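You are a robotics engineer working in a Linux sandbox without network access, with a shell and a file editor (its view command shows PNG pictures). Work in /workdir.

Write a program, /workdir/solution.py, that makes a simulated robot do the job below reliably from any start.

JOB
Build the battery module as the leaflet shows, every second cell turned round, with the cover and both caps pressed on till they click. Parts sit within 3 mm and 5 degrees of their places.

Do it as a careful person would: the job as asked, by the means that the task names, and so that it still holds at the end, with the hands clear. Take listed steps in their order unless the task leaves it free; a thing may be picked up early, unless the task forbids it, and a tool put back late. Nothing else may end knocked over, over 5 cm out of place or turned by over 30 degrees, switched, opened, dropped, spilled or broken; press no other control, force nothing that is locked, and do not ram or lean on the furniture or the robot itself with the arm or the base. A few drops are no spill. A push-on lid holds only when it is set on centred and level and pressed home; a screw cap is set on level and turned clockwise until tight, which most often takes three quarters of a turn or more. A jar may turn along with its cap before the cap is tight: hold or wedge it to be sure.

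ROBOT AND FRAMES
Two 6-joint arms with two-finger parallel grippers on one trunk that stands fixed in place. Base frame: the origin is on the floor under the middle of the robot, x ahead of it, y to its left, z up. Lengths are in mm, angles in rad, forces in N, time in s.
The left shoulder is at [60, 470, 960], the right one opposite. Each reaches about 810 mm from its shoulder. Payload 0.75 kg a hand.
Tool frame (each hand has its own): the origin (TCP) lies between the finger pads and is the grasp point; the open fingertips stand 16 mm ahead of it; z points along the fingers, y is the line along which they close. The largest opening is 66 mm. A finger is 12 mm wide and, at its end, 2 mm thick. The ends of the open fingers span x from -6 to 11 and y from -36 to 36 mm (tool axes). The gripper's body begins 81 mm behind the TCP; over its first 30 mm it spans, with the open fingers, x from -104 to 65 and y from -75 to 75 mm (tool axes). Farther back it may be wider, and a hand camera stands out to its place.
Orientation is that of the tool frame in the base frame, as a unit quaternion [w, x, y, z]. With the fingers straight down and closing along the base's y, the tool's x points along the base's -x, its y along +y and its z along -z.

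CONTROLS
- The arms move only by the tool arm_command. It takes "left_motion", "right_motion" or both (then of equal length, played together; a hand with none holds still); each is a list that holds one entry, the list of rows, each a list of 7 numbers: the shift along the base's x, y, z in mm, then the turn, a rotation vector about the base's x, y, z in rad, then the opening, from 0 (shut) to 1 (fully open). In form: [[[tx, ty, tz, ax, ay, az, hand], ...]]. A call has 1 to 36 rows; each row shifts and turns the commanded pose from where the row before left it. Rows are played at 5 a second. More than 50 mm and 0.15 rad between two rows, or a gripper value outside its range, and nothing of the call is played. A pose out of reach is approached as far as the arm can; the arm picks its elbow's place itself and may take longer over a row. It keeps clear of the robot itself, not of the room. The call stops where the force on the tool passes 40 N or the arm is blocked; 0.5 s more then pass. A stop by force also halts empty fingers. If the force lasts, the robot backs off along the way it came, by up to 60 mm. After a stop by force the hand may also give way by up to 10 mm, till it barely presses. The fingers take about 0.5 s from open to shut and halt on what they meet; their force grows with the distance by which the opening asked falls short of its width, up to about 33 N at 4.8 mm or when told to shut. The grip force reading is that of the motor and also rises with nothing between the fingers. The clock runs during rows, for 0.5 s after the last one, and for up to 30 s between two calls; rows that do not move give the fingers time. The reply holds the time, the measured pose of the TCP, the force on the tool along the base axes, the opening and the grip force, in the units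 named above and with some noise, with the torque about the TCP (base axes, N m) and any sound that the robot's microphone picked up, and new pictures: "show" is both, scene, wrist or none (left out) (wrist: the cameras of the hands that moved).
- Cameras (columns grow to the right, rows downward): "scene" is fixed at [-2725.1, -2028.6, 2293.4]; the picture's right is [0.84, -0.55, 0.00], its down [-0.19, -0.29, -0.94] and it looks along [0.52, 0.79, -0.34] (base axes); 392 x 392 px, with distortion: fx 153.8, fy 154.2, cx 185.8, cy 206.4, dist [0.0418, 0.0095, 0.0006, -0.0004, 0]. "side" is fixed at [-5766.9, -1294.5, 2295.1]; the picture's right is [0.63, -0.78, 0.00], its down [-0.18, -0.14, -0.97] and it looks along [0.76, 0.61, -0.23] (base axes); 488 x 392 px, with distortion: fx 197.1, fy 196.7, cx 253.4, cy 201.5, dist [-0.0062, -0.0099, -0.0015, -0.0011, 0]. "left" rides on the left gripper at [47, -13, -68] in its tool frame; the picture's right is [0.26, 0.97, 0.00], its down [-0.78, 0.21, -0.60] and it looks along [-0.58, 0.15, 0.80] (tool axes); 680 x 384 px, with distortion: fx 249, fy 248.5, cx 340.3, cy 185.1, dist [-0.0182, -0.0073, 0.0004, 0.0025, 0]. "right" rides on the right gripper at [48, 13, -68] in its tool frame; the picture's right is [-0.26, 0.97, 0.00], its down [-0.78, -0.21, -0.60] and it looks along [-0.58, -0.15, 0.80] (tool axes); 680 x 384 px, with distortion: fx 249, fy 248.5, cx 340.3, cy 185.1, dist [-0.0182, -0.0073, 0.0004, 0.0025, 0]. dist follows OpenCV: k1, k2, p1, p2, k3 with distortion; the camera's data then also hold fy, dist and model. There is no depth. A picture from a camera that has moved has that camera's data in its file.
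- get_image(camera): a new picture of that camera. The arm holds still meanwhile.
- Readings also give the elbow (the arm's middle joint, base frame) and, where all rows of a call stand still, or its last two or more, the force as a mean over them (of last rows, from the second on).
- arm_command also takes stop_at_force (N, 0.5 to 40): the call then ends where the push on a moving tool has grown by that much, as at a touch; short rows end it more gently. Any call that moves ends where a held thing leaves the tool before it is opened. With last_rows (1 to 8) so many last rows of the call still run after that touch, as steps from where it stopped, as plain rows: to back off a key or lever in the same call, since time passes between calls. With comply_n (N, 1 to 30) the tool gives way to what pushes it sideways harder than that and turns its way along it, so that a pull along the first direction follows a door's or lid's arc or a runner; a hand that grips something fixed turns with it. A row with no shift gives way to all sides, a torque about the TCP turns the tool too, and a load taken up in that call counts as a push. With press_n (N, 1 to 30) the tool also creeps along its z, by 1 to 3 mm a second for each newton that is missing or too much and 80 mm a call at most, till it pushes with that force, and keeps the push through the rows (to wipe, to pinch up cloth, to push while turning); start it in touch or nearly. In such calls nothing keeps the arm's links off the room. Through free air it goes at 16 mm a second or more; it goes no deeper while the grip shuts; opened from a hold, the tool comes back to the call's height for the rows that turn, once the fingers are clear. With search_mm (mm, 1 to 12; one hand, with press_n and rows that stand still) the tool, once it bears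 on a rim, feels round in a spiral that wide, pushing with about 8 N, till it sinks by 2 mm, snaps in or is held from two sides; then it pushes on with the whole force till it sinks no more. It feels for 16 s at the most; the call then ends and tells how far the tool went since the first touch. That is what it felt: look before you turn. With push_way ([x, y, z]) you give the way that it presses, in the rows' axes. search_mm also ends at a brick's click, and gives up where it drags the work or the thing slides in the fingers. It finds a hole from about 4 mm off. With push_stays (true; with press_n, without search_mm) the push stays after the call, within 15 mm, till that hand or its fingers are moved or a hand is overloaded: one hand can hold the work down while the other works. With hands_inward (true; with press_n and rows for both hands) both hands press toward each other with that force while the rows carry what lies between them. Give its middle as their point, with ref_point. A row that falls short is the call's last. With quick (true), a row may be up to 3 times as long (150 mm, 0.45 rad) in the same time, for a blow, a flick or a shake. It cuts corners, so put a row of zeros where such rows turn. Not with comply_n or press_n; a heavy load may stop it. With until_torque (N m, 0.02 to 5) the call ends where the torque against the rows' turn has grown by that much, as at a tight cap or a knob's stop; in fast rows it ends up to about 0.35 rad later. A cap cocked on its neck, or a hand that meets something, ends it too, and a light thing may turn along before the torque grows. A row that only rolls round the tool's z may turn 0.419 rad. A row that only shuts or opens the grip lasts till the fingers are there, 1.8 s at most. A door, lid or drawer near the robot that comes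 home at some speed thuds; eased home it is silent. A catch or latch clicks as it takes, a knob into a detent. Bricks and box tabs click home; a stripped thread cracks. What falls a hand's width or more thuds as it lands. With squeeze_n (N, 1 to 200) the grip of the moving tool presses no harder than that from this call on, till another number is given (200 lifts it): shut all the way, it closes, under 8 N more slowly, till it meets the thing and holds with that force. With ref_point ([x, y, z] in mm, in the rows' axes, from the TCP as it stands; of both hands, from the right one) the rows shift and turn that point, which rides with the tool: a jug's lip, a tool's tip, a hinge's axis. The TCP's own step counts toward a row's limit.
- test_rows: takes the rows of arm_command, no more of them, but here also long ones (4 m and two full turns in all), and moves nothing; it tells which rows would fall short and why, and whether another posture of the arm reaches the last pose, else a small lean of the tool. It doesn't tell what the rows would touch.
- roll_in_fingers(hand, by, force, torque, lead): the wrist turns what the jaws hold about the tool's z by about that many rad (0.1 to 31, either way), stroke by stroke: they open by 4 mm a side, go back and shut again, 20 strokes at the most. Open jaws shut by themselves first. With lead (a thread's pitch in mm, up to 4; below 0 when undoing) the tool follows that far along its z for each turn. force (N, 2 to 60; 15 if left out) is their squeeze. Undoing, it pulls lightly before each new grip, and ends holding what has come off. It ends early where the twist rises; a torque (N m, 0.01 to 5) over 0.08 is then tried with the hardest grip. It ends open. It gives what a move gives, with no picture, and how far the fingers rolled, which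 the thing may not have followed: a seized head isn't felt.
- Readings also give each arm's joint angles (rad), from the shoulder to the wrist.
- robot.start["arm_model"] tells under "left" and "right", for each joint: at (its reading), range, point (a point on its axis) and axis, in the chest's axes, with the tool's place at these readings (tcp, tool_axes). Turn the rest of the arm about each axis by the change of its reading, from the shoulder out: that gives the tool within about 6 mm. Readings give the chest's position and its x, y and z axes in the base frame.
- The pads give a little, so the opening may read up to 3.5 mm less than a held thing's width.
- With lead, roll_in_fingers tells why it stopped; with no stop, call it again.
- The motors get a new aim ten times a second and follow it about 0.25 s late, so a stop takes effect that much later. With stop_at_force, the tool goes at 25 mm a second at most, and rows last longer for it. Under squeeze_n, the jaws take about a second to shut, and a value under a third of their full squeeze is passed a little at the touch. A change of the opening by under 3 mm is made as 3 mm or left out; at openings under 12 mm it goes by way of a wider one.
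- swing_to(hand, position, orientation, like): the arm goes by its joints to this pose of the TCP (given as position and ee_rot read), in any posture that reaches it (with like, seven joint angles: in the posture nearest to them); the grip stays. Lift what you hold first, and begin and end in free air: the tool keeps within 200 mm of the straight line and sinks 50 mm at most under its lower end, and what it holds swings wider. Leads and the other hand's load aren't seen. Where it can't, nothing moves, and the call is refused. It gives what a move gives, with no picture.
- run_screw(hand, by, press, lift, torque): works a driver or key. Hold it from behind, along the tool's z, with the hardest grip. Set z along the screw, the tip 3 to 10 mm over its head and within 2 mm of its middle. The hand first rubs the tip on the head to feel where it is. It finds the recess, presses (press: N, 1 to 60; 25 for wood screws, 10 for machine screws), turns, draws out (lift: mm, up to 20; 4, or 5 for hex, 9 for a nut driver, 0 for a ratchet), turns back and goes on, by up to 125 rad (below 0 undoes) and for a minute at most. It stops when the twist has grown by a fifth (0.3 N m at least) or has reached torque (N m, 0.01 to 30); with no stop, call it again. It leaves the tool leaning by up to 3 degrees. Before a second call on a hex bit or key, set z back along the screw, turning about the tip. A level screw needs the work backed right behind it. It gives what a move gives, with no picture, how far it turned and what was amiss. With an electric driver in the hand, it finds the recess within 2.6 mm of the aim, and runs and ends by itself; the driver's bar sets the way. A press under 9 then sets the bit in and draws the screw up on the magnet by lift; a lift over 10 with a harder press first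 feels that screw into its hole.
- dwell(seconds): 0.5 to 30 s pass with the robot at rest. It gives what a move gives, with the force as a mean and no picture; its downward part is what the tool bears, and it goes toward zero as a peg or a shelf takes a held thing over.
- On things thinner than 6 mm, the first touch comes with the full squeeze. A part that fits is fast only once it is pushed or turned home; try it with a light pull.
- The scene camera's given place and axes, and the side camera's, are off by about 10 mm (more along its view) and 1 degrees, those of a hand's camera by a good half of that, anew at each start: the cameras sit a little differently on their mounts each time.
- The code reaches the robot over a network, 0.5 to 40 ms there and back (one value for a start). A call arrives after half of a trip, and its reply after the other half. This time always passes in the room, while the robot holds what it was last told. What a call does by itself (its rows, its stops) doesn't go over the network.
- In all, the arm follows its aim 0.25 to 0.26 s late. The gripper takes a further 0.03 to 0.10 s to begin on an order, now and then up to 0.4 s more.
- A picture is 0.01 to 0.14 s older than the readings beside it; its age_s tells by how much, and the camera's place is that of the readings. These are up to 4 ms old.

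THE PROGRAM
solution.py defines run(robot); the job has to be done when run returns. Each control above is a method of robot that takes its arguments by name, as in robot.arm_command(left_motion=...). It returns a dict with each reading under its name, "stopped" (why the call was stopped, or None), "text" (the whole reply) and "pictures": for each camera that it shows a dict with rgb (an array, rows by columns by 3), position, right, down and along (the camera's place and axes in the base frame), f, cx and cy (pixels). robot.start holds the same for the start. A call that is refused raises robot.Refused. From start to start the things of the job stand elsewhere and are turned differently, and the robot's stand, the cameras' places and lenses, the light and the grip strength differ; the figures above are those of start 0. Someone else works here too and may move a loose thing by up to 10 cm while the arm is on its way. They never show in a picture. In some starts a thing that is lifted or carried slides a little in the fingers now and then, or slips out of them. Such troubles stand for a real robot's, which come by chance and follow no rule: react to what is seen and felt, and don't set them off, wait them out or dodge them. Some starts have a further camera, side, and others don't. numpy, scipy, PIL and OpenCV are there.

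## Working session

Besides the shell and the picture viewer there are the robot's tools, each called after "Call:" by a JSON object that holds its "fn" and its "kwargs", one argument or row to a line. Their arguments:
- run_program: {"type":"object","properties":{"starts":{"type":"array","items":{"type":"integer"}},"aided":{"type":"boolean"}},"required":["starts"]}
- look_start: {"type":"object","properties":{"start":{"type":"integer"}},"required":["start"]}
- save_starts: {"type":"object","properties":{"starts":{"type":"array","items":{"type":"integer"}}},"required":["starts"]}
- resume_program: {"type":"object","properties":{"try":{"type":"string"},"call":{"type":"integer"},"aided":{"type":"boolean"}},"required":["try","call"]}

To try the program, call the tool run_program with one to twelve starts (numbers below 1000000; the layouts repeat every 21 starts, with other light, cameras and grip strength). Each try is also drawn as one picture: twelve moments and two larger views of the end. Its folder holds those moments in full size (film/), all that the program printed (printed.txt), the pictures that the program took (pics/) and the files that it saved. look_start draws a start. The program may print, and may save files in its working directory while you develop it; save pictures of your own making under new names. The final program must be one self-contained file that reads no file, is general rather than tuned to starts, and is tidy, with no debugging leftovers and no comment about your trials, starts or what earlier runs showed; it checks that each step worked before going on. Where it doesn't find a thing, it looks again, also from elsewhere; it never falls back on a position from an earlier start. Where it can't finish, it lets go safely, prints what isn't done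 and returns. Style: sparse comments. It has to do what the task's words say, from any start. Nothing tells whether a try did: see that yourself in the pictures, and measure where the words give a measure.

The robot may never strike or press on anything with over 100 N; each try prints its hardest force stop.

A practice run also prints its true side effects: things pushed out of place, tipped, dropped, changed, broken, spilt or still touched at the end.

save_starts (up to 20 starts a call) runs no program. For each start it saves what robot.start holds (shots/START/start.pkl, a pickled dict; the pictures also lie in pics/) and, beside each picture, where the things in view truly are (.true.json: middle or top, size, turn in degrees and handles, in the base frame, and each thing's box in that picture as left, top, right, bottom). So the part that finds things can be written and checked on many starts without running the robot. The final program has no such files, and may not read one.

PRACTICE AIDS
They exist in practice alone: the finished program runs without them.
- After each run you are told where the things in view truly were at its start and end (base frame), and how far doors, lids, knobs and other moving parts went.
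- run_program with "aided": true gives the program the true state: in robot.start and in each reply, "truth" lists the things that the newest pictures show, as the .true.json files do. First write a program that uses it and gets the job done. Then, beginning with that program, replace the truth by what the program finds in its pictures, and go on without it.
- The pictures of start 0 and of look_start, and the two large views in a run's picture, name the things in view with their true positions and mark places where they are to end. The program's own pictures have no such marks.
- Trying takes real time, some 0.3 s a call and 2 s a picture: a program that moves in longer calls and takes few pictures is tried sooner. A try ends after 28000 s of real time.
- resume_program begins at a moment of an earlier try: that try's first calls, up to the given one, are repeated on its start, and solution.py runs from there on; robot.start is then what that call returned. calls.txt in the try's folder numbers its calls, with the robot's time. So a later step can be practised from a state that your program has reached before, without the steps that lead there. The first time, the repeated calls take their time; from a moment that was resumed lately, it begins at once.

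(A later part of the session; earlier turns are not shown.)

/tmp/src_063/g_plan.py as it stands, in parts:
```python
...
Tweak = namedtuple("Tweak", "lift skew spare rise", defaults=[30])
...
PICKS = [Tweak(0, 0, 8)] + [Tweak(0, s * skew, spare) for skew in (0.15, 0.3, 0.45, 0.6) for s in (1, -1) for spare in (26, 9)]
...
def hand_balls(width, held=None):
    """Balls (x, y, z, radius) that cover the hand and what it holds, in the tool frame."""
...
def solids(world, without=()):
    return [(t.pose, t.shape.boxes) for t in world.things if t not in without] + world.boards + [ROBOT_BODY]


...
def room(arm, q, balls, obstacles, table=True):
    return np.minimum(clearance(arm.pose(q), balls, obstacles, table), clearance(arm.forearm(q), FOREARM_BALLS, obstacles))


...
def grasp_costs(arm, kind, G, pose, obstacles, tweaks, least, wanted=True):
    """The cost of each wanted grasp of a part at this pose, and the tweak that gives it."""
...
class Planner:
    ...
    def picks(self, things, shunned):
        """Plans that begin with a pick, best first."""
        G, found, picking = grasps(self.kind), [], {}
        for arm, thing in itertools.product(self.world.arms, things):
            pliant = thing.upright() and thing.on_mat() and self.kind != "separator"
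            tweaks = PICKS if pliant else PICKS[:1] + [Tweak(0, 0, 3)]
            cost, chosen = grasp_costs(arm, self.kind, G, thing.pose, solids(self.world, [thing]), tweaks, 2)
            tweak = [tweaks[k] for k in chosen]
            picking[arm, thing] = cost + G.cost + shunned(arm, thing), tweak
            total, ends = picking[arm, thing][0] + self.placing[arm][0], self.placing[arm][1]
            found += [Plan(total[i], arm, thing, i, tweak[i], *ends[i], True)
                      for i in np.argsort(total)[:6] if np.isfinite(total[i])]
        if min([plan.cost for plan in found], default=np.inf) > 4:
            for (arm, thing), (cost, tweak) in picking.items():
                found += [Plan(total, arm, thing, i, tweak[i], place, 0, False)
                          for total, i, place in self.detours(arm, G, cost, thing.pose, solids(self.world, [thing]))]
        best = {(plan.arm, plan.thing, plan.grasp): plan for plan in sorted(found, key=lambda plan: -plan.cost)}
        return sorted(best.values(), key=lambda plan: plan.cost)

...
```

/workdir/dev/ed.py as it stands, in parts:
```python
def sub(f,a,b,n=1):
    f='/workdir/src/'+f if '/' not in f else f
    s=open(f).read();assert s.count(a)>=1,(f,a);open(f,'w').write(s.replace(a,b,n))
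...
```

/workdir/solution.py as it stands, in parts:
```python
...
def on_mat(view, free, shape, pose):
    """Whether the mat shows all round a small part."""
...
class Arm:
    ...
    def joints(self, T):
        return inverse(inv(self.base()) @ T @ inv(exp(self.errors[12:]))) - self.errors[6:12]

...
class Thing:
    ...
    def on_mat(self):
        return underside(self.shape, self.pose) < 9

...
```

```bash
cd /workdir; cat src/i_job.py
```

```text
# ---------------------------------------------------------------- the job

# Where the left hand surveys the table from: x, y, z, heading and tilt in degrees. The right hand mirrors it.
SURVEY = [(270, 560, 1040, 0, -15), (290, 330, 1040, -5, -20), (290, 110, 1030, -15, -10), (440, 90, 1000, -40, 0),
          (470, 250, 1010, 20, -10), (500, 480, 1020, -10, -10), (420, 330, 1020, -100, -20)]
PARKED = (310, 500, 1030, 0, 0)
SEATED = np.diag([0.8, 0.5, 0.8, 0.015, 0.03, 0.015]) ** 2
SLIPPED = np.diag([3, 0.5, 3, 0.02, 0.1, 0.02]) ** 2
ADRIFT = np.diag([5, 5, 5, 0.15, 0.15, 0.15]) ** 2
ASKEW = np.diag([2, 2, 2, 0.1, 0.1, 0.1]) ** 2
SLIPS = [(0, 0), (0, 5), (0, 8), (0, 11)] + [(s * angle, 2) for angle in (0.25, 0.5, 0.75, 1.0) for s in (1, -1)]
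IN_SEAT = (1, 1, 1.2, 0.02, 0.02, 0.02)
PECKS, ATTEMPTS = 8, 20
FORCES = (7, 12, 16, 20, 23, 26, 28, 30, 32, 34)


class Held:
    """A part between the fingers, with its pose in the tool frame."""

    def __init__(self, kind, pose, width, firm):
        self.kind, self.shape, self.pose, self.width, self.firm = kind, SHAPES[kind], pose, width, bool(firm)
        self.weight, self.setbacks, self.touched = WEIGHT.get(kind, 0.0), 0, False


def posture(arm, x, y, z, heading, tilt):
    s = np.sign(SHOULDER[arm.side][1])
    return arm.joints(frame((x, s * y, z), tool_down(np.radians(s * heading), np.radians(tilt))))


class Job:
    def __init__(self, robot):
        self.arms = [Arm(robot, side) for side in SHOULDER]
        self.world, self.steps = World(self.arms), leaflet_steps()
        self.misses, self.dead_ends, self.eyes, self.planner, self.active = [], [], [], None, self.arms[0]

    # ------------------------------------------------------------ moving and looking

    def travel(self, arm, q, look=False, without=()):
        for other in self.arms:
            if other is not arm and norm(other.tool()[:3, 3] - other.pose(posture(other, *PARKED))[:3, 3]) > 60:
                self.park(other)
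        self.active = arm
        self.move(arm, q, look, without)

    def move(self, arm, q, look=False, without=()):
        legs = route(self.world, arm, arm.q, q, arm.held, arm.width, without)
        if legs is None:
            raise Trouble("no clear way")
        self.glide(arm, legs, 28 if arm.held else 42, learn=0.3, look=look)

    def glide(self, arm, legs, speed, **options):
        if not arm.glide(legs, speed, **options):
            raise Trouble(arm.reply["stopped"] or "out of reach")
        if arm.held and not arm.holds():
            raise Trouble(f"the {arm.held.kind} slipped out")

    def park(self, arm):
        self.move(arm, posture(arm, *PARKED))

    def shift(self, arm, T, speed=12, **options):
        self.glide(arm, [straight(arm, arm.tool(), T, arm.weight())], speed, **options)

    def see(self, arm):
        view = arm.view()
        self.world.observe(arm, view)
        view.bare, self.eyes = self.world.map(arm, view), self.eyes[-3:] + [view.pose[:3, 3]]
        snap(view, self.world.scene(arm, view), "see")  # DBG
        return view

    def survey(self):
        views = []
        for arm in self.arms:
            arm.swing(posture(arm, *PARKED))
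        for arm in self.arms:
            for spot in SURVEY:
                if arm.glide([np.linspace(arm.q, posture(arm, *spot), 20)], learn=0.3, look=True):
                    views.append((arm, arm.view()))
            arm.glide([np.linspace(arm.q, posture(arm, *PARKED), 20)], learn=0.3)
        self.world.take_stock(views)

    def look_at(self, point, distances, earlier=(), without=()):
        """Takes a picture of the point, from a side other than the earlier places of the camera."""
        options = [(cost + sum(4 * max(1 - norm(eye - e) / 130, 0) for e in earlier) + 0.7 * (arm is not self.active), arm, q)
                   for arm in self.arms for cost, q, eye in viewpoints(self.world, arm, point, distances, without)]
        for _, arm, q in sorted(options, key=lambda o: o[0])[:8]:
            if route(self.world, arm, arm.q, q, None, arm.width) is not None:
                self.travel(arm, q)
                arm.grip(OPEN, 3, look=True)
                return self.see(arm)

    def hunt(self, kind, looks=14):
        """Looks for a lacking part: round its last place, where the mat has been hidden, and then all over."""
        world, eyes, count = self.world, [], len(self.world.all(kind))
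        odds = 1 + 60.0 * cv2.erode(np.uint8(world.mat < 1), np.ones((3, 3)))
        if kind in world.lost:
            odds += 200 * np.exp(-(norm(world.grid - world.lost[kind]) / 110) ** 2)
        spots = frame(np.dstack([world.grid, np.full(odds.shape, TABLE + 5)]).reshape(-1, 3))
        odds *= world.table & (clearance(spots, np.zeros((1, 4)), solids(world), False).reshape(odds.shape) > 12)
        odds /= 1 + (np.min([norm(world.grid - p[:2]) for p in SHOULDER.values()], 0) / 720) ** 24
        for look in range(looks):
            if look == 3:
                world.fallen.add(kind)
            spot = world.grid.reshape(-1, 2)[cv2.blur(odds, (31, 31)).argmax()]
            view = self.look_at(np.r_[spot, TABLE + 10], (230, 320, 420), eyes)
            dbg("hunt", kind, spot, view is not None)  # DBG
            odds *= 1 - 0.6 * np.exp(-(norm(world.grid - spot) / 120) ** 2)
            if view:
                eyes.append(view.pose[:3, 3])
                odds[view.bare] *= 0.1
            if len(world.all(kind)) > count:
                return True
        return False

    def lose(self, kind, pose):
        """Notes where a part has got away, and looks for it there."""
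        self.world.fallen.add(kind)
        self.world.lost[kind] = apply(pose, SHAPES[kind].middle)[:2]
        for stand in self.world.all("stand") * (kind == "separator"):
            self.world.remove(stand)
            self.world.add(Thing("stand", stand.pose, SHOVED))
        if kind in self.world.lacking():
            with suppress(Trouble):
                self.hunt(kind, 4)

    # ------------------------------------------------------------ picking

    def shunned(self, arm, thing):
        G = grasps(thing.kind)
        costs = np.zeros(len(G.cost))
        for a, T in self.misses:
            costs += 2.5 * (a is arm) * (np.abs((thing.pose @ G.pose - T) * (100, 100, 100, 1)).max((1, 2)) < 25)
        return costs

    def hover(self, arm, T):
        """A posture drawn back from this tool pose, so that the camera shows what the fingers were at."""
        for back, up in ((45, 12), (35, 22), (60, 30), (20, 25), (0, 30)):
            q = arm.joints(within_reach(arm, shifted(T @ frame((0, 0, -back)), up * UP)))
            gap = room(arm, q[None], hand_balls(OPEN), solids(self.world))[0]
            if gap > 4 and route(self.world, arm, arm.q, q, None, arm.width):
                return q

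    def fetch(self, step):
        things = [thing for thing in self.world.all(step.kind) if thing.loose]
        things = [thing for thing in things if norm((thing.pose - step.place(self.world))[:2, 3]) < 60] or things
        self.planner, G = Planner(self.world, step), grasps(step.kind)
        lying = [thing for thing in things if thing.kind in WEIGHT and not thing.upright()]
        picks = self.planner.picks([thing for thing in things if thing not in lying or thing.pose[2, 2] > 0.5], self.shunned)
        plans = itertools.chain([plan for plan in picks if plan.thing not in lying or G.firm[plan.grasp]][:24],
                                *(itertools.islice(raisings(self.world, thing, self.shunned), 12) for thing in lying))
        for plan in plans:
            arm, pose, tipping = plan.arm, G.pose[plan.grasp], plan.goal.ndim == 3
            T = plan.thing.pose @ planar(0, 0, 0, plan.tweak.skew) @ pose
            held, q = Held(step.kind, inv(pose), G.width[plan.grasp], G.firm[plan.grasp]), arm.joints(T)
            if tipping:
                held.weight /= 2
            elif (plan.thing.on_mat() and arm.overload(q, held.weight) > 0.3
                  and not retreat(self.world, arm, q, held, [plan.thing], RESERVE)):
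                continue
            hover = self.hover(arm, T)
            if hover is None:
                continue
            dbg("pick", step.name, arm.side, plan.thing.pose[:3, 3], "cost %.1f" % plan.cost, plan.tweak[1:3], plan.final, "tilt %.0f" % np.degrees(np.arccos(min(-T[2, 2], 1))), held.width, "over %.1f q2 %.2f" % (arm.overload(q, held.weight), q[2]), "" if plan.thing.upright() else "LYING")  # DBG
            expected = plan.thing.pose
            if self.grasp(plan, held, hover):
                if tipping:
                    self.tip(arm, plan.thing.pose @ inv(expected) @ plan.goal)
                else:
                    self.lift(arm, plan.tweak.skew)
                self.misses.pop()
            return
        for thing in things:
            self.confirm(thing)
        if not any(thing in self.world.things and self.coax(thing) for thing in things):
            raise Trouble(f"no way to pick the {step.kind}")

    def coax(self, thing):
        """Slides a part that can't be gripped where it lies to a better spot, if there is a way."""
        for arm, T, d in itertools.islice(drags(self.world, thing, self.dead_ends), 8):
            above, low = arm.joints(shifted(T, 20 * UP)), shifted(T, -6 * UP)
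            if route(self.world, arm, arm.q, above, None, 0) is not None:
                dbg("coax", arm.side, T[:3, 3], d, np.degrees(np.arccos(-T[2, 2])))  # DBG
                arm.grip(0, 3)
                self.travel(arm, above)
                self.world.remove(thing)
                self.dead_ends.append(thing.middle())
                with suppress(Trouble):
                    self.shift(arm, low, 5)
                    self.glide(arm, [straight(arm, low, shifted(low, d))], 10)
                dbg("coaxed", (arm.tool() - T)[:3, 3], arm.force)  # DBG
                self.shift(arm, shifted(arm.tool(), 40 * UP))
                self.lose(thing.kind, shifted(thing.pose, d))
                return True

    def grasp(self, plan, held, hover):
        """Closes the fingers on a part, unless a close look shows it to be elsewhere."""
        arm, thing = plan.arm, plan.thing
        before, opening = thing.pose, min(held.width + 2 * plan.tweak.spare, OPEN)
        self.travel(arm, hover)
        arm.anchor()
        arm.grip(OPEN, 3, look=True)
        view = self.see(arm)
        pose = thing.pose @ planar(0, 0, 0, plan.tweak.skew)
        T = pose @ inv(held.pose)
        if thing not in self.world.things or norm((thing.pose - before)[:3, 3]) > 12:
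            dbg("moved")  # DBG
            return False
        self.misses.append((arm, T))
        if thing not in view.measured:
            self.refind(arm, view, thing)
            raise Trouble(f"the {thing.kind} does not show as expected")
        if room(arm, arm.joints(T[None]), hand_balls(opening), solids(self.world, [thing]))[0] < 0:
            raise Trouble(f"something is in the way of the {thing.kind}")
        pad = frame(apply(T, PAD), turn(2, np.arctan2(T[1, 1], T[0, 1])))
        arm.grip(opening, 2)
        over = arm.joints(shifted(T, 18 * UP))
        leg = straight(arm, arm.tool(), arm.pose(over))
        if room(arm, leg, hand_balls(arm.width), solids(self.world)).min() > 3:
            self.glide(arm, [leg], 14, learn=0.3)
        else:
            self.move(arm, over)
        arm.settle(shifted(pad, 18 * UP), inv(T) @ pad, (2.5, 2.5, 3, 0.03, 0.03, 0.03), 3)
        self.shift(arm, T, 8)
        arm.settle(pad, inv(T) @ pad, (1.5, 1.5, 1.2, 0.03, 0.03, 0.03), 5)
        if norm(arm.error(pad, inv(T) @ pad)[:3]) > 8:
            raise Trouble(f"the hand does not get to the {thing.kind}")
        if thing.kind == "separator" and held.width > 15 and not thing.upright():
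            arm.dip(4)
        dbg("at pick", arm.error(pad, inv(T) @ pad))  # DBG
        arm.grip(0, 6)
        dbg("width", arm.width, arm.error(pad, inv(T) @ pad))  # DBG
        if not max(held.width - 4.5, 0.6) < arm.width < held.width + 9:
            arm.grip(max(opening, arm.width + 8))
            self.shift(arm, shifted(arm.tool(), 35 * UP))
            self.world.remove(thing)
            self.lose(thing.kind, thing.pose)
            raise Trouble(f"missed the {thing.kind}")
        held.pose = inv(arm.tool()) @ pose
        held.pose[1, 3] -= apply(held.pose @ inv(pose), pad[:3, 3])[1]
        held.pose = inv(unspun(held.kind, inv(held.pose[None]))[0])
        self.world.remove(thing)
        arm.held, held.width = held, max(held.width, arm.width)
        return True

    def refind(self, arm, view, thing):
        """Allows for a part having been nudged; if it still does not fit, here or from elsewhere, it is searched for."""
        self.world.remove(thing)
        thing = self.world.add(Thing(thing.kind, thing.pose, NUDGED))
        if self.world.measure(arm, view, thing):
            self.misses.pop()
            return self.world.adjust(2)
        self.confirm(thing)

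    def confirm(self, thing):
        view = thing in self.world.things and self.look_at(thing.middle(), (170, 250), self.eyes, [thing])
        if view and thing not in view.measured:
            self.world.remove(thing)
            self.lose(thing.kind, thing.pose)

    def lift(self, arm, skew):
        held = arm.held
        if arm.overload(arm.q, held.weight) > 0.3 or not held.firm:
            self.draw_in(arm)
        if held.firm:
            self.shift(arm, shifted(arm.tool(), 40 * UP), 10, look=True)
            self.check_grip(arm, 1, [held.pose @ planar(0, 0, 0, -share * skew) for share in (1, 0.5) if skew])

    def tip(self, arm, poses):
        """Leads a fallen part through these poses, with its edge on the table, and lets go."""
        try:
            self.glide(arm, [arm.joints(poses @ inv(arm.held.pose))], 10)
            dbg("tipped", arm.error(poses[-1], arm.held.pose))  # DBG
            self.world.add(Thing(arm.held.kind, at_rest(arm.held.shape, poses[-1]), ROUGHLY))
        finally:
            self.world.lost[arm.held.kind] = (arm.tool() @ arm.held.pose)[:2, 3]
            self.release(arm, 8)
        self.shift(arm, shifted(arm.tool(), 35 * UP))

    def draw_in(self, arm):
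        legs = retreat(self.world, arm, arm.q, arm.held)
        if legs is None:
            raise Trouble(f"no room to draw the {arm.held.kind} in")
        dbg("draw in", [len(l) for l in legs], "aside %.2f" % (legs[1][-1] - legs[1][0])[0], arm.q[1:3], legs[3][-1, 1:3])  # DBG
        if legs[1][0, 0] != legs[1][-1, 0] or len(legs[2]) > 3:
            self.glide(arm, legs[:3], 14)
        self.glide(arm, legs[3:], 10, dragging=True)
        dbg("drawn", log(inv(arm.pose(legs[3][-1]) @ arm.held.pose) @ arm.tool() @ arm.held.pose), arm.force)  # DBG

    def check_grip(self, arm, firm=0.25, guesses=()):
        """Measures how the part sits in the fingers. Only a clearly better fit counts as a slip."""
        view, held, up = arm.view(), arm.held, arm.tool()[2, :3]
< truncated lines 291-353 >
....draw_in(arm)
        if held.setbacks < 2:
            raise Trouble(f"no way to place the {held.kind}")
        self.put_away(arm)

    def headroom(self, arm):
        """How far the hand can go straight down before it or its load meets something."""
        depths = np.arange(0, 300, 2.0)
        gaps = clearance(shifted(arm.tool(), -depths[:, None] * UP), hand_balls(arm.width, arm.held), solids(self.world))
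        return depths[np.r_[gaps[1:] < min(gaps[0] - 0.5, 0), True].argmax()]

    def put_away(self, arm):
        """Sets the held part down on the table: right below if that is free, else at the nearest place in reach."""
        held, T = arm.held, arm.tool() @ arm.held.pose
        if underside(held.shape, T) - self.headroom(arm) < 5 and self.world.on_table(T[None, :2, 3])[0]:
            return self.stand(arm, ROUGHLY)
        places = np.vstack([staging_places(self.world, held.kind, rest, solids(self.world))
                            for rest in {UPRIGHT, *LAYS.get(held.kind, [])}])
        above = arm.joints(shifted(places, 15 * UP) @ inv(held.pose))
        costs = strain(above) + 0.01 * norm((places - T)[:, :2, 3]) + 9 * norm((places - T)[:, 2, :3])
        for k in np.argsort(costs)[:20]:
            if route(self.world, arm, arm.q, above[k], held, arm.width) is not None:
                self.travel(arm, above[k], look=True)
                return self.set_down(arm, places[k])
        held.setbacks = 0
        raise Trouble(f"nowhere to put the {held.kind}")

    def set_down(self, arm, place):
        held, over = arm.held, shifted(place, 7 * UP)
        try:
            self.check_grip(arm)
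        except Trouble:
            self.world.fallen.add(held.kind)
        self.shift(arm, over @ inv(held.pose), 8, learn=0.3)
        level = frame(apply(over, held.shape.middle))
        arm.settle(level, held.pose @ inv(over) @ level, (6, 6, 3, 0.02, 0.02, 0.08), 4)
        self.stand(arm, NEARBY)

    def stand(self, arm, spread):
        """Lowers the part that is held just over the table onto it, and lets go."""
        held = arm.held
        self.shift(arm, shifted(arm.tool(), -(underside(held.shape, arm.tool() @ held.pose) + 2) * UP), 4)
        thing = Thing(held.kind, at_rest(held.shape, arm.tool() @ held.pose), spread)
        dbg("set down", log(arm.tool() @ held.pose))  # DBG
        self.release(arm, 8)
        if not self.world.add(thing).upright() or held.kind == "separator" or held.setbacks:
            self.world.fallen.add(held.kind)
            thing.spotted = np.inf
        self.shift(arm, shifted(arm.tool(), 35 * UP))

    def release(self, arm, spare):
        arm.grip(arm.held.width + 2 * spare, 4)
        arm.held = None

    def loosen(self):
        """Allows for the module having given a little."""
        self.world.renew(self.world.all("case")[0])
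        for step in self.steps:
            step.thing = step.thing and self.world.renew(step.thing)

    def expect(self, step, pose):
        self.world.remove(step.thing)
        step.thing = None
        self.loosen()
        step.thing = self.world.add(Thing(step.kind, pose, IN_SEAT, loose=False))

    def pass_gate(self, arm, goal, gate):
        """Pecks at the likeliest spot that is left till the part sinks in, and tells where that was."""
        held, spots = arm.held, np.stack(np.mgrid[-4:4.1:0.5, -4:4.1:0.5], -1).reshape(-1, 2)
        height, play, size = gate.height, np.array([gate.x, gate.y]), held.shape.high - held.shape.low
        chance = 1 / (1 + norm(spots) ** 2 / 4) ** 2
        fits = np.exp(-(((spots[:, None] - spots) / play) ** 2).sum(2) / 1.5)
        middle = shifted(goal, height * UP) @ frame((0, gate.shift, 0), turn(0, gate.lean))
        for peck in range(PECKS):
            lean = 0.015 + 0.006 * peck * (arm.overload(arm.q, held.weight) > 0)
            tolerance = np.r_[0.55 * play, 1.5, lean, lean, 0.8 * play.min() / size[:2].max() if held.shape.turns else 0.3]
            spot = frame(np.r_[spots[(fits @ chance).argmax()], 0])
            arc = arm.jacobian(arm.q, middle[:3, 3])[:3, 1]
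            self.shift(arm, shifted(middle @ spot, 4 * arc / arc[2]) @ inv(held.pose), 8)
            held.touched = True
            if (np.abs(arm.error(middle, held.pose)[:3]) > (20, 20, 17)).any():
                raise Trouble(f"the {held.kind} is held up")
            arm.settle(shifted(middle @ spot, 3 * arc / arc[2]), held.pose, tolerance, 6)
            before = arm.error(middle, held.pose)
            arm.dip(before[2] + 7)
            after = arm.error(middle, held.pose)
            if gate.snug and after[2] > -gate.drop:
                dbg("snug", after)  # DBG
                arm.dip(14)
                after = arm.error(middle, held.pose)
            dbg("gate", height, spot[:2, 3], True, before, after)  # DBG
            if after[2] < -gate.drop + 0.6 * peck * gate.snug or gate.snug and peck == 4:
                return goal @ spot
            chance *= 1 - 0.85 * fits[norm(spots - before[:2] + before[2] * arc[:2] @ middle[:2, :2] / arc[2]).argmin()]
            self.shift(arm, shifted(arm.tool(), (4 - after[2]) * UP), 4, look=not gate.snug)
            if not gate.snug:
                self.check_grip(arm)
        raise Trouble(f"the {held.kind} does not go in")

    def insert(self, arm, step, plan):
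        held, own, before = arm.held, inv(step.seat(self.world)) @ plan.goal, arm.held.pose
        self.check_grip(arm)
        if norm(log(inv(before) @ held.pose)[3:]) > 0.2:
            raise Trouble(f"the {held.kind} has turned in the fingers")
        self.see(arm)
        goal = step.seat(self.world) @ own
        for gate in step.gates:
            if plan.lift < gate.height < arm.error(goal, held.pose)[2] + gate.drop:
                goal = self.pass_gate(arm, goal, gate)
        if step.kind in CLICKING:
            goal = shifted(goal, max(arm.error(goal, held.pose)[2], 0) * UP)
        elif arm.error(goal, held.pose)[2] > plan.lift + 1:
            self.shift(arm, shifted(goal, plan.lift * UP) @ inv(held.pose), 6)
        dbg("end", arm.error(goal, held.pose), arm.force)  # DBG
        self.release(arm, 3)
        self.expect(step, goal @ frame(R=inv(own)[:3, :3] @ turn(2, np.arctan2(own[1, 0], own[0, 0]))))
        T = arm.tool()
        self.shift(arm, shifted(T, 25 * UP))
        hover = self.hover(arm, T)
        if hover is not None:
            self.move(arm, hover)
            arm.grip(OPEN, 3, look=True)
            self.see(arm)
        dbg("placed", step.thing.seen, step.offset(self.world), true(step))  # DBG

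    # ------------------------------------------------------------ pressing and checking

    def clicked(self):
        return any(arm.snaps for arm in self.arms)

    def press(self, step):
        """Presses straight down on a part's top, harder and harder, and tells whether it is heard or felt to be home."""
        if step.kind in CLICKING and self.clicked():
            return True
        seat = step.seat(self.world)
        goal = frame(np.r_[(seat if step.kind in SMALL else step.thing.pose)[:2, 3], seat[2, 3] + TOPS[step.kind]])
        proud = max(step.offset(self.world)[2], 0)
        for arm, T, tip in pokes(self.world, goal[:3, 3], [step.thing], self.active)[:8]:
            above = arm.joints(shifted(T, (proud + 20) * UP))
            if route(self.world, arm, arm.q, above, None, arm.width) is not None:
                break
        else:
            raise Trouble(f"no way to press the {step.kind}")
        self.travel(arm, above)
        arm.grip(0, 3)
        held = inv(T) @ goal
        self.shift(arm, shifted(T, (proud + 7) * UP), 8)
        arm.settle(shifted(goal, (proud + 6) * UP), held, (1.2, 1.2, 2.5, 0.04, 0.04, 0.1), 6)
        for _ in range(3):
            height = arm.error(goal, held)[2]
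            arm.dip(min(height + 4, 14))
            if height < 10:
                break
        q, touch = arm.q, arm.error(goal, held)
        dbg("touch", arm.side, np.degrees(np.arccos(-T[2, 2])), touch)  # DBG
        for force in FORCES:
            pressed = arm.lean(q, tip, force)
            now = arm.error(goal, held)
            dbg("lean", force, now[:3], arm.force)  # DBG
            down = self.clicked() if step.kind in CLICKING else now[2] < 1.5 or force >= HARDEST[step.kind]
            if down or not pressed or norm((now - touch)[:2]) > 6:
                break
        arm.lean(q, tip, 0)
        home = self.clicked() if step.kind in CLICKING else abs(now[2]) < 2.3
        self.expect(step, shifted(seat, (not home) * max(now[2], 0) * UP))
        self.shift(arm, shifted(arm.tool(), 25 * UP))
        return home

    def inspect(self, step):
        """Looks at a part in the module, from several sides if need be, and tells whether it is in its place."""
        eyes = []
        while True:
            distance, angle, _ = step.offset(self.world)
            if step.thing.seen and not step.thing.stray and step.thing.favour >= 0 and distance < 2.7 and angle < 0.07:
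                return True
            if len(eyes) == 3:
                return False
            view = self.look_at(apply(step.thing.pose, TOPS[step.kind] * UP), (120, 160), eyes, [step.thing])
            eyes.append(view.pose[:3, 3] if view else np.zeros(3))
            dbg("inspect", step.thing.seen, step.offset(self.world), true(step))  # DBG

    def locate(self, step):
        """Searches round its seat for a part that is not as expected, and tells whether it was found."""
        thing, seat = step.thing, step.seat(self.world)
        view = self.look_at(apply(seat, TOPS[step.kind] * UP), (160, 200), self.eyes, [thing])
        if view is None:
            return False
        others, middle = self.world.scene(self.active, view, thing), frame(thing.shape.middle)
        starts = [shifted(seat, height * UP) @ middle @ frame(R=turn(axis, tilt)) @ inv(middle)
                  for height in (0, step.gates[-1].height) for axis, tilt in ((0, 0), (0, 0.3), (0, -0.3), (1, 0.3), (1, -0.3))]
        if step.kind == "link":  # it may hang on one post only
            starts += [seat @ planar(x, 0, 0, yaw) @ frame((-x, 0, 0))
                       for x in (-PITCH / 2, PITCH / 2) for yaw in np.linspace(-1.5, 1.5, 10)]
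        fits = [view.fit(thing.shape, inv(view.pose) @ start, ADRIFT, others, (24, 12, 6, 3, 3)) for start in starts]
        best = max(filter(None, fits), key=lambda fit: fit.match, default=None)
        dbg("locate", best and (best.match, log(inv(seat) @ view.pose @ best.pose)))  # DBG
        if best is None or best.match < 0.72:
            return False
        self.expect(step, view.pose @ best.pose)
        return self.world.measure(self.active, view, step.thing)

    def finish(self, step):
        """Sees a part home. One that will not go home is left to be picked up again."""
        found = False
        for attempt in range(4):
            felt = (attempt > 0 or step.kind in CLICKING + ("link",)) and self.press(step)
            shown = self.inspect(step)
            if step.kind == "cell" and step.thing.favour < -8:
                found = True
                break
            if step.kind == "link":  # one that is askew can be pressed just as low
                felt = felt and step.thing.seen > 0 and step.offset(self.world)[1] < 0.1
            step.done = felt or shown and step.kind not in CLICKING
            if step.done:
                return
            found = self.locate(step)
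            distance, angle, proud = step.offset(self.world)
            if found and (distance ** 2 - proud ** 2 > 3.5 ** 2 or angle > 0.15) or not found and attempt:
                break
        pose = step.thing.pose @ (HALF_TURN if step.thing.favour < -8 else frame())
        dbg("UNDO", found)  # DBG
        self.world.remove(step.thing)
        step.thing = None
        if found:
            self.world.add(Thing(step.kind, pose, IN_SEAT))
        self.lose(step.kind, pose)

    def recover(self, step):
        """Notes a setback, and where a part has left the fingers."""
        for arm in self.arms:
            held = arm.held
            if held and arm.holds():
                held.setbacks += 1
                held.touched |= arm.lost
                arm.anchor()
            elif held:
                T, arm.held = arm.tool() @ held.pose, None
                dbg("DROPPED", held.kind, T[:3, 3])  # DBG
                if norm((T - step.place(self.world))[:2, 3]) < 15:
                    self.expect(step, step.seat(self.world))
                else:
                    self.lose(held.kind, T)
            if not arm.held and room(arm, arm.q[None], hand_balls(arm.width), solids(self.world))[0] < 4:
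                with suppress(Trouble):
                    self.shift(arm, shifted(arm.tool(), 35 * UP))

    def find(self, step):
        """Makes sure that the case and a part for this step are found."""
        for kind in ("case", step.kind):
            if not any(thing.loose or kind == "case" for thing in self.world.all(kind)) and not self.hunt(kind):
                raise Stuck(f"no {kind} found")

    def achieve(self, step):
        self.dead_ends = []
        for arm in self.arms:
            arm.snaps = 0
        for _ in range(ATTEMPTS):
            checkpoint(self, step.name)  # DBG
            carrier = next((arm for arm in self.arms if arm.held), None)
            try:
                if carrier:
                    self.unload(carrier, step)
                elif step.thing:
                    self.finish(step)
                else:
                    self.find(step)
                    self.fetch(step)
            except Trouble as trouble:
                dbg("TROUBLE", str(trouble)[:100])  # DBG
                self.recover(step)
            if step.done:
                return
        raise Stuck(f"the {step.name} does not get into its place")

    def leave(self):
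        """Lets go of what is still held, as low down as can be, and takes the hands away."""
        for arm in sorted(self.arms, key=lambda arm: arm is not self.active):
            if arm.held:
                with suppress(Trouble):
                    self.put_away(arm)
            if arm.held:
                with suppress(Trouble):
                    self.shift(arm, shifted(arm.tool(), -self.headroom(arm) * UP), 4)
                self.release(arm, 8)
            for _ in range(3):
                with suppress(Trouble):
                    self.park(arm)
                    break
                with suppress(Trouble):
                    self.shift(arm, shifted(arm.tool(), 50 * UP))


def run(robot):
    job = Job(robot)
    try:
        job.survey()
        for step in job.steps:
            job.achieve(step)
    except (Stuck, Trouble, np.linalg.LinAlgError) as reason:
        print("Stopped:", reason)
    job.leave()
    undone = [step.name for step in job.steps if not step.done]
    print("Not done: " + ", ".join(undone) if undone else "The battery module is built.")
```

```bash
cd /workdir; cat dev/t_askew.py; cat dev/sol_askew.py; cat dev/final.py; ls runs | tail -20; sed -n 285,356p src/i_job.py; grep -n "def on_mat" -A6 src/f_world.py
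```

```text
import sys;sys.path.insert(0,'/workdir/dev')
from data import *
job=pickle.load(open(glob.glob('/workdir/runs/065_start3025/ck/0375*')[0],'rb'))[1];w=job.world
for t in w.things: t.shape=SHAPES[t.kind]
step=next(s for s in job.steps if not s.done);t=[t for t in w.all('link') if t.loose][0];G=grasps('link');P=Planner(w,step);seat=step.seat(w)
print(log(inv(seat)@t.pose).round(2))
for name,pose in [('seen',t.pose)]+[((x,yaw),seat@planar(x,0,0,yaw)@frame((-x,0,0))) for x in(-PITCH/2,PITCH/2) for yaw in (-.55,.55,-.35,.35)]:
  out=[]
  for tw,least in ((Tweak(0,0,3),2),(Tweak(0,0,3),0.5),(Tweak(0,0,2),0.1),(Tweak(0,0,2),-1),(Tweak(3,0,3),2),(Tweak(3,0,2),0.5),(Tweak(5,0,2),0.5)):
    c=[grasp_costs(a,'link',G,pose,solids(w,[t]),[tw],least)[0] for a in w.arms]
    out.append('%d/%d'%(sum(np.isfinite(x).sum() for x in c),sum(np.isfinite(x+P.placing[a][0]).sum() for x,a in zip(c,w.arms))))
  print(name,out)
import sys
sys.path.insert(0,'/workdir/dev')
from shim import *
def run(robot):
    job,S,resumed=begin(robot)
    try:
        step=next(s for s in job.steps if not s.done)
        right,on=step.pose,step.on
        yaw=-0.5 if '3025' in os.getcwd() else 0.7
        x=-PITCH/2
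        step.pose,step.on=right@planar(x,0,0,yaw)@frame((-x,0,0)),()
        job.dead_ends=[]
        for _ in range(8):
            if step.thing: break
            c=next((a for a in job.arms if a.held),None)
            try: job.unload(c,step) if c else job.fetch(step)
            except Trouble as t: dbg('T',t);job.recover(step)
        step.pose,step.on=right,on
        job.expect(step,step.seat(job.world));dbg('INJECTED')
        job.achieve(step)
        job.look_at(step.seat(job.world)[:3,3],(160,200),[],[step.thing])
        job.leave()
        dbg('FINISHED');print('finished')
    except Exception: dbg(traceback.format_exc());print(traceback.format_exc()[-40:])
"""writes the self-contained program: final.py [target]"""
import glob,sys,re,ast
src='\n\n'.join(open(f).read() for f in sorted(glob.glob('/workdir/src/*.py')))
src=''.join(l for l in src.splitlines(True) if not l.rstrip().endswith('# DBG'))
ast.parse(src);assert not re.search(r'\b(dbg|snap\(|checkpoint|TRACE|DBG)',src)
open(sys.argv[1] if len(sys.argv)>1 else '/workdir/solution.py','w').write(src);print(len(src.splitlines()),'lines',max(map(len,src.splitlines())),'wide')
061_start2112
061_start3025
062_start2112
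063_start3045
063_start3046
063_start3047
063_start3048
063_start3049
063_start3050
063_start3051
063_start3052
064_start3053
064_start3054
064_start3055
064_start3056
064_start3057
064_start3059
064_start3061
064_start3063
065_start3025
        self.glide(arm, legs[3:], 10, dragging=True)
        dbg("drawn", log(inv(arm.pose(legs[3][-1]) @ arm.held.pose) @ arm.tool() @ arm.held.pose), arm.force)  # DBG

    def check_grip(self, arm, firm=0.25, guesses=()):
        """Measures how the part sits in the fingers. Only a clearly better fit counts as a slip."""
        view, held, up = arm.view(), arm.held, arm.tool()[2, :3]
        view.pose = arm.pose(view.q) @ arm.mount
        others, A = self.world.scene(arm, view)[:-1], adjoint(inv(frame(-PAD) @ held.pose))
        expected = inv(arm.mount) @ held.pose  # DBG
        poses = [frame(PAD - slide * up, turn(1, angle)) @ frame(-PAD) @ held.pose for angle, slide in SLIPS]

        def fit(pose, spread, reaches=(24, 12, 6, 3, 3)):
            return view.fit(held.shape, inv(arm.mount) @ pose, A @ spread @ A.T, others, reaches)

        small, edge_on = held.kind in SMALL, held.kind == "separator" and held.width < 15
        if edge_on:  # its colour then tells more than its edges
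            k = np.argmin([view.misfit(inv(arm.mount) @ pose, others) * (1 + 2 * abs(angle))
                           + 100 * (slide > 0) + 100 * (angle != 0) for pose, (angle, slide) in zip(poses, SLIPS)])
            held.pose, firm = poses[k], 1 if k else firm
            guesses = [(poses[k], SLIPPED, 0.92)] if SLIPS[k][0] else [(pose, SEATED, 0.92) for pose in poses[:4]]
        elif small and firm < 0.5 and not held.touched:  # it is too light to turn by itself
            guesses = [(pose, SEATED / 4 + 9 * np.pad(np.outer(up, up), (0, 3)), 0.92) for pose in poses[:4]]
        else:
            guesses = [(pose, ASKEW, 0.92) for pose in guesses]
            guesses += [(pose, SLIPPED, 0.92 if abs(angle) < 0.6 else 0.65) for pose, (angle, _) in zip(poses, SLIPS)]
        best = fit(held.pose, SEATED * firm ** 2, (10, 5, 3) if firm > 0.5 else (3,))
        bar = (1.2 * best.match + 0.05 if small else best.match + 0.07) if best else 0
        fewest = max(30, (1.3 if small else 0.7) * best.hits if best else 0)
        if small and firm < 0.5 and best and best.match < 0.85:  # a busy background would lead it astray
            best = best._replace(pose=inv(arm.mount) @ held.pose)
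        for pose, spread, limit in guesses:
            other = bar < limit and fit(pose, spread)
            if other and other.match > bar and other.hits > fewest:
                dbg("slip?", best and best.match, other.match)  # DBG
                best, bar = other, other.match + 0.02
        dbg("grip", best and (best.match, best.hits, log(inv(expected) @ best.pose)), arm.width)  # DBG
        snap(view, [(held.shape, best.pose if best else expected)] + others, "grip")  # DBG
        if best and best.match > 0.4:
            held.pose = arm.mount @ best.pose
        elif not edge_on:
            raise Trouble(f"the {held.kind} does not show in the fingers")

    # ------------------------------------------------------------ placing

    def unload(self, arm, step):
        held = arm.held
        if not held.firm:
            return self.stand(arm, ROUGHLY)
        if held.setbacks >= (5 if held.kind == "separator" else 3):
            return self.put_away(arm)
        if held.setbacks and underside(held.shape, arm.tool() @ held.pose) < 3:
            self.lift(arm, 0)
        skip = held.setbacks // 2
        for plan in itertools.chain(itertools.islice(self.planner.places(arm), skip, 12),
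                                    itertools.islice(self.planner.places(arm), skip)):
            height, error = step.gates[0].height + 20 if plan.final else 15, arm.error(plan.goal, held.pose)
            if plan.final and norm(error[:2]) < 10 and error[2] < height - 10 and norm(error[3:]) < 0.2:
                arm.play([], look=True)
                return self.insert(arm, step, plan)
            above = postures(arm, shifted(plan.goal, height * UP)[None] @ inv(held.pose))[0]
            if route(self.world, arm, arm.q, above, held, arm.width) is not None:
                dbg("place", step.name, plan.goal[:3, 3], "cost %.1f" % plan.cost, plan.lift, plan.final, "over %.1f q2 %.2f" % (arm.overload(above, held.weight), above[2]))  # DBG
                self.travel(arm, above, look=True)
                checkpoint(self, "above")  # DBG
                return self.insert(arm, step, plan) if plan.final else self.set_down(arm, plan.goal)
            if arm.overload(arm.q, held.weight) > RESERVE:
                break
        if arm.overload(arm.q, held.weight) and retreat(self.world, arm, arm.q, held):
            return self.draw_in(arm)
        if held.setbacks < 2:
            raise Trouble(f"no way to place the {held.kind}")
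        self.put_away(arm)
34:    def on_mat(self):
35-        return underside(self.shape, self.pose) < 9
36-
37-    def middle(self):
38-        return apply(self.pose, self.shape.middle)
39-
40-
```

```bash
cd /workdir; timeout 120 python3 dev/t_askew.py; tail -30 runs/065_start3025/printed.txt; ls runs/065_start3025; tail -40 runs/065_start3025/log.txt 2>/dev/null
```

```text
[-2.13 -6.47 -0.76  0.04  0.1  -0.46]
seen ['0/0', '0/0', '14/13', '48/28', '0/0', '21/20', '47/33']
(-16.5, -0.55) ['0/0', '10/0', '37/25', '87/45', '2/0', '50/27', '91/49']
(-16.5, 0.55) ['11/0', '31/2', '49/20', '77/40', '28/0', '56/22', '69/33']
(-16.5, -0.35) ['0/0', '0/0', '22/21', '72/46', '0/0', '32/31', '68/53']
(-16.5, 0.35) ['25/0', '31/2', '56/30', '102/63', '29/0', '77/45', '98/62']
(16.5, -0.55) ['0/0', '12/0', '19/6', '96/51', '16/0', '44/19', '86/43']
(16.5, 0.55) ['0/0', '9/3', '19/13', '36/27', '4/0', '23/17', '33/27']
(16.5, -0.35) ['13/0', '18/0', '28/9', '105/59', '21/0', '53/28', '89/49']
(16.5, 0.35) ['0/0', '0/0', '14/14', '57/38', '0/0', '24/21', '70/53']
he link 2-3 does not get into its place

calls.txt
ck
film
film.png
log.txt
ov
pics
printed.txt
solution.py
trace.pkl
379 == link 2-3 t=1178 cpu=43 157MB
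381 TROUBLE no way to pick the link
381 == link 2-3 t=1189 cpu=50 157MB
383 TROUBLE no way to pick the link
383 == link 2-3 t=1205 cpu=57 157MB
385 TROUBLE no way to pick the link
385 == link 2-3 t=1218 cpu=64 157MB
387 TROUBLE no way to pick the link
387 == link 2-3 t=1234 cpu=71 157MB
389 TROUBLE no way to pick the link
389 == link 2-3 t=1246 cpu=79 157MB
391 TROUBLE no way to pick the link
391 == link 2-3 t=1259 cpu=86 157MB
393 TROUBLE no way to pick the link
393 == link 2-3 t=1274 cpu=94 157MB
395 TROUBLE no way to pick the link
395 == link 2-3 t=1288 cpu=101 157MB
397 TROUBLE no way to pick the link
397 == link 2-3 t=1304 cpu=109 157MB
399 TROUBLE no way to pick the link
399 == link 2-3 t=1317 cpu=116 157MB
401 TROUBLE no way to pick the link
401 == link 2-3 t=1330 cpu=124 157MB
403 TROUBLE no way to pick the link
403 == link 2-3 t=1346 cpu=132 157MB
405 TROUBLE no way to pick the link
405 == link 2-3 t=1360 cpu=139 157MB
407 TROUBLE no way to pick the link
407 == link 2-3 t=1375 cpu=146 157MB
409 TROUBLE no way to pick the link
409 == link 2-3 t=1388 cpu=154 157MB
411 TROUBLE no way to pick the link
411 Traceback (most recent call last):
  File "solution.py", line 20, in run
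    job.achieve(step)
    ~~~~~~~~~~~^^^^^^
  File "/workdir/main.py", line 2443, in achieve
    raise Stuck(f"the {step.name} does not get into its place")
main.Stuck: the link 2-3 does not get into its place
```

```bash
cd /workdir/dev && python3 - <<'E'
from ed import *
sub('g_plan.py','''            tweaks = PICKS if pliant else PICKS[:1] + [Tweak(0, 0, 3)]
            cost, chosen = grasp_costs(arm, self.kind, G, thing.pose, solids(self.world, [thing]), tweaks, 2)
''','''            tight = self.kind == "link" and not thing.on_mat()
            tweaks = PICKS if pliant else PICKS[:1] + [Tweak(0, 0, 2 if tight else 3)]
            cost, chosen = grasp_costs(arm, self.kind, G, thing.pose, solids(self.world, [thing]), tweaks, 0.1 if tight else 2)
''')
sub('i_job.py','''        if room(arm, arm.joints(T[None]), hand_balls(opening), solids(self.world, [thing]))[0] < 0:
''','''        if room(arm, arm.joints(T[None]), hand_balls(opening), solids(self.world, [thing]))[0] < min(plan.tweak.spare - 3, 0):
''')
E
cd /workdir; python3 dev/build.py; diff -r src /tmp/src_063; cp dev/sol_askew.py solution.py
```

```text
diff -r src/g_plan.py /tmp/src_063/g_plan.py
176,178c176,177
<             tight = self.kind == "link" and not thing.on_mat()
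<             tweaks = PICKS if pliant else PICKS[:1] + [Tweak(0, 0, 2 if tight else 3)]
<             cost, chosen = grasp_costs(arm, self.kind, G, thing.pose, solids(self.world, [thing]), tweaks, 0.1 if tight else 2)
---
>             tweaks = PICKS if pliant else PICKS[:1] + [Tweak(0, 0, 3)]
>             cost, chosen = grasp_costs(arm, self.kind, G, thing.pose, solids(self.world, [thing]), tweaks, 2)
diff -r src/i_job.py /tmp/src_063/i_job.py
211c211
<         if room(arm, arm.joints(T[None]), hand_balls(opening), solids(self.world, [thing]))[0] < min(plan.tweak.spare - 3, 0):
---
>         if room(arm, arm.joints(T[None]), hand_balls(opening), solids(self.world, [thing]))[0] < 0:
543,545d542
<         if step.kind == "link":  # it may hang on one post only
<             starts += [seat @ planar(x, 0, 0, yaw) @ frame((-x, 0, 0))
<                        for x in (-PITCH / 2, PITCH / 2) for yaw in np.linspace(-1.5, 1.5, 10)]
563,564d559
<             if step.kind == "link":  # one that is askew can be pressed just as low
<                 felt = felt and step.thing.seen > 0 and step.offset(self.world)[1] < 0.1
```

Call:
{"fn": "resume_program", "kwargs": {
  "try": "runs/061_start3025",
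  "call": 341,
  "aided": true
}}

```text
start 3025: the program ran to its end; ended at 1244 s after 64 calls; force stops 0; side effects: none; picture: runs/066_start3025/film.png
truly, at the start (base frame, mm): slim prismatic cell middle [448.0, -62.0, 795.0], turned 31.0 degrees; slim prismatic cell middle [513.0, 94.0, 795.0], turned 57.0 degrees; slim prismatic cell middle [610.0, 181.0, 795.0], turned 83.0 degrees; slim prismatic cell middle [394.0, 146.0, 795.0], turned -175.0 degrees; cell separator middle [480.0, -228.0, 792.0], turned -93.0 degrees; push-on link middle [727.0, -321.0, 748.0], turned 35.0 degrees; cell separator middle [477.0, -288.0, 792.0], turned -93.0 degrees; push-on link middle [567.0, -427.0, 748.0], turned 78.0 degrees; cell separator middle [474.0, -348.0, 792.0], turned -93.0 degrees; push-on link middle [632.0, -469.0, 748.0], turned 59.0 degrees; module cover middle [698.0, -186.0, 765.0], turned 82.0 degrees; module case middle [555.0, -100.0, 798.0], turned -90.0 degrees; separator stand middle [477.0, -288.0, 755.0], turned -93.0 degrees
truly, at the end (base frame, mm): slim prismatic cell middle [554.0, -51.0, 808.0], turned -90.0 degrees; slim prismatic cell middle [554.0, -84.0, 808.0], turned 90.0 degrees; slim prismatic cell middle [555.0, -150.0, 808.0], turned 90.0 degrees; slim prismatic cell middle [555.0, -117.0, 808.0], turned -90.0 degrees; push-on link middle [523.0, -101.0, 860.0], turned 91.0 degrees; push-on link middle [584.0, -133.0, 860.0], turned 91.0 degrees; push-on link middle [584.0, -68.0, 860.0], turned 90.0 degrees; module cover middle [698.0, -186.0, 765.0], turned 82.0 degrees; separator stand middle [477.0, -288.0, 755.0], turned -93.0 degrees
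finished
```

```bash
cd /workdir; cat runs/066_start3025/log.txt | cut -c1-220; python3 dev/final.py; python3 -c "import ast;ast.parse(open('/workdir/solution.py').read())"; cp solution.py /tmp/final_067.py; rm -rf /tmp/src_067; cp -r src /tmp/src_067; diff solution.py /tmp/final_063.py
```

```text
341 pick link 2-3 right (725.6 -318.4 740.0) cost 2.3 0 8 True tilt 40 18.20 over 0.0 q2 0.93 
347 at pick [-0.9 -0.5 0.9 | -0.3 0.1 0.0]
348 width 17.00 [-1.1 -0.0 0.7 | -0.1 0.3 0.0]
350 grip 0.82 111 [-0.3 -0.0 -0.3 | 0.2 0.6 -0.3] 17.00
350 place link 2-3 (531.0 -99.8 852.1) cost 0.6 7 True over 0.0 q2 1.46
352 == above t=1069 cpu=8 128MB
352 grip 0.89 128 [0.1 -0.1 0.1 | 0.0 -0.2 -0.0] 17.00
356 gate 12 (0.0 0.0) True [-0.3 -0.3 2.4 | -0.0 -0.2 -0.2] [-1.4 0.2 -5.7 | 0.3 0.4 -0.1]
356 end [-1.4 0.1 6.3 | 0.3 0.4 -0.1] (-6.3 -3.6 -3.1)
360 placed 0.00 0.18 0.00 -0.10 true (1.1 1.0 -2.0)
360 INJECTED
360 == link 2-3 t=1084 cpu=12 136MB
364 touch right 20.00 [-0.7 -1.1 0.4 | -0.5 0.4 0.1]
365 lean 7 (-1.2 -0.8 -0.0) (6.4 5.5 5.3)
369 inspect 0.00 0.93 0.00 0.16 true (9.0 -2.0 -2.0)
371 inspect 0.00 0.92 0.00 0.15 true (9.0 -2.0 -2.0)
373 inspect 0.00 0.95 0.00 0.13 true (9.0 -2.0 -2.0)
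375 locate 0.88 [-2.4 -8.1 3.1 | 6.2 7.3 -23.3]
375 UNDO True
375 == link 2-3 t=1134 cpu=20 154MB
375 pick link 2-3 right (531.3 -101.0 855.1) cost 3.9 0 2 True tilt 46 16.20 over 0.0 q2 0.93 
383 at pick [-0.1 0.3 -1.0 | 0.0 0.1 -0.1]
384 width 15.00 [-0.1 0.6 -0.5 | 0.1 0.1 -0.1]
385 grip 0.84 39 [-0.2 -0.9 -1.0 | -1.6 -0.0 -0.4] 15.00
385 == link 2-3 t=1178 cpu=27 154MB
385 place link 2-3 (523.1 -98.7 851.9) cost 0.7 7 True over 0.0 q2 1.49
386 == above t=1185 cpu=27 154MB
386 grip 0.71 37 [0.0 0.0 0.0 | 0.0 0.0 0.0] 15.00
388 gate 12 (0.0 0.0) True [-0.2 -0.2 4.0 | 0.1 0.1 -0.2] [-1.0 0.6 -6.8 | 0.7 0.9 0.2]
388 end [-1.0 0.5 5.2 | 0.7 0.9 0.2] (-1.7 -1.7 -2.8)
392 placed 0.51 1.71 0.02 -1.61 true (0.0 -1.0 0.0)
392 == link 2-3 t=1198 cpu=31 156MB
396 touch right 20.00 [-1.0 -0.7 1.1 | -0.5 0.5 0.1]
397 lean 7 (-1.9 -0.9 1.1) (-2.3 -1.6 2.8)
401 inspect 0.68 0.78 0.02 -0.35 true (-1.0 -1.0 0.0)
405 FINISHED
2442 lines 132 wide
1494,1496c1494,1495
<             tight = self.kind == "link" and not thing.on_mat()
<             tweaks = PICKS if pliant else PICKS[:1] + [Tweak(0, 0, 2 if tight else 3)]
<             cost, chosen = grasp_costs(arm, self.kind, G, thing.pose, solids(self.world, [thing]), tweaks, 0.1 if tight else 2)
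---
>             tweaks = PICKS if pliant else PICKS[:1] + [Tweak(0, 0, 3)]
>             cost, chosen = grasp_costs(arm, self.kind, G, thing.pose, solids(self.world, [thing]), tweaks, 2)
2022c2021
<         if room(arm, arm.joints(T[None]), hand_balls(opening), solids(self.world, [thing]))[0] < min(plan.tweak.spare - 3, 0):
---
>         if room(arm, arm.joints(T[None]), hand_balls(opening), solids(self.world, [thing]))[0] < 0:
2335,2337d2333
<         if step.kind == "link":  # it may hang on one post only
<             starts += [seat @ planar(x, 0, 0, yaw) @ frame((-x, 0, 0))
<                        for x in (-PITCH / 2, PITCH / 2) for yaw in np.linspace(-1.5, 1.5, 10)]
2354,2355d2349
<             if step.kind == "link":  # one that is askew can be pressed just as low
<                 felt = felt and step.thing.seen > 0 and step.offset(self.world)[1] < 0.1
```

```bash
cd /workdir; nproc; for n in 055 056 057 058 059 060 063 064; do ls -d runs/${n}_* | wc -l; for d in runs/${n}_*; do echo -n "$(stat -c %y $d/solution.py | cut -c12-16)-$(stat -c %y $d/film.png | cut -c12-16) "; done; echo; done; ls -d runs/*_start30[6-9]* runs/*_start31* 2>/dev/null
```

```text
2
8
21:18-00:00 21:18-00:00 21:17-00:00 21:17-00:00 21:18-00:00 21:17-00:00 21:17-00:00 21:18-00:00 
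8
21:55-00:00 21:55-00:00 21:55-00:00 21:55-00:00 21:55-00:00 21:55-00:00 21:55-00:00 21:55-00:00 
8
22:40-00:00 22:40-00:00 22:40-00:00 22:40-00:00 22:40-00:00 22:40-00:00 22:40-00:00 22:40-00:00 
8
23:13-00:00 23:13-00:00 23:13-00:00 23:13-00:00 23:13-00:00 23:13-00:00 23:13-00:00 23:13-00:00 
8
23:39-00:00 23:40-00:00 23:39-00:00 23:39-00:00 23:40-00:00 23:40-00:00 23:40-00:00 23:39-00:00 
4
00:15-00:00 00:15-00:00 00:15-00:00 00:15-00:00 
8
01:55-00:00 01:55-00:00 01:55-00:00 01:55-00:00 01:55-00:00 01:55-00:00 01:55-00:00 01:55-00:00 
8
02:35-00:00 02:35-00:00 02:35-00:00 02:35-00:00 02:35-00:00 02:35-00:00 02:35-00:00 02:35-00:00 
runs/032_start31
runs/033_start31
runs/064_start3061
runs/064_start3063
```

```bash
cd /workdir; for n in $(ls runs | cut -c1-3 | sort -u); do c=$(ls -d runs/${n}_* | wc -l); if [ $c -gt 8 ]; then echo -n "$n $c: "; for d in runs/${n}_*; do echo -n "$(stat -c %y $d/solution.py | cut -c12-16)/$(ls -t --time-style=+%H:%M -l $d/log.txt 2>/dev/null| awk '{print $6}') "; done; echo; fi; done; for n in 056 057 058 059 060 061 063 064 065; do echo $n $(stat -c '%y %w' $(ls -d runs/${n}_* | head -1) | cut -c12-16,48-52); done; free -m
```

```text
056 22:1921:55
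057 23:0122:40
058 23:3323:13
059 00:0223:39
060 00:4500:15
061 01:1600:55
063 02:2601:55
064 03:0602:35
065 03:4403:17
               total        used        free      shared  buff/cache   available
Mem:            3984         434        3402          13         443        3550
Swap:              0           0           0
```

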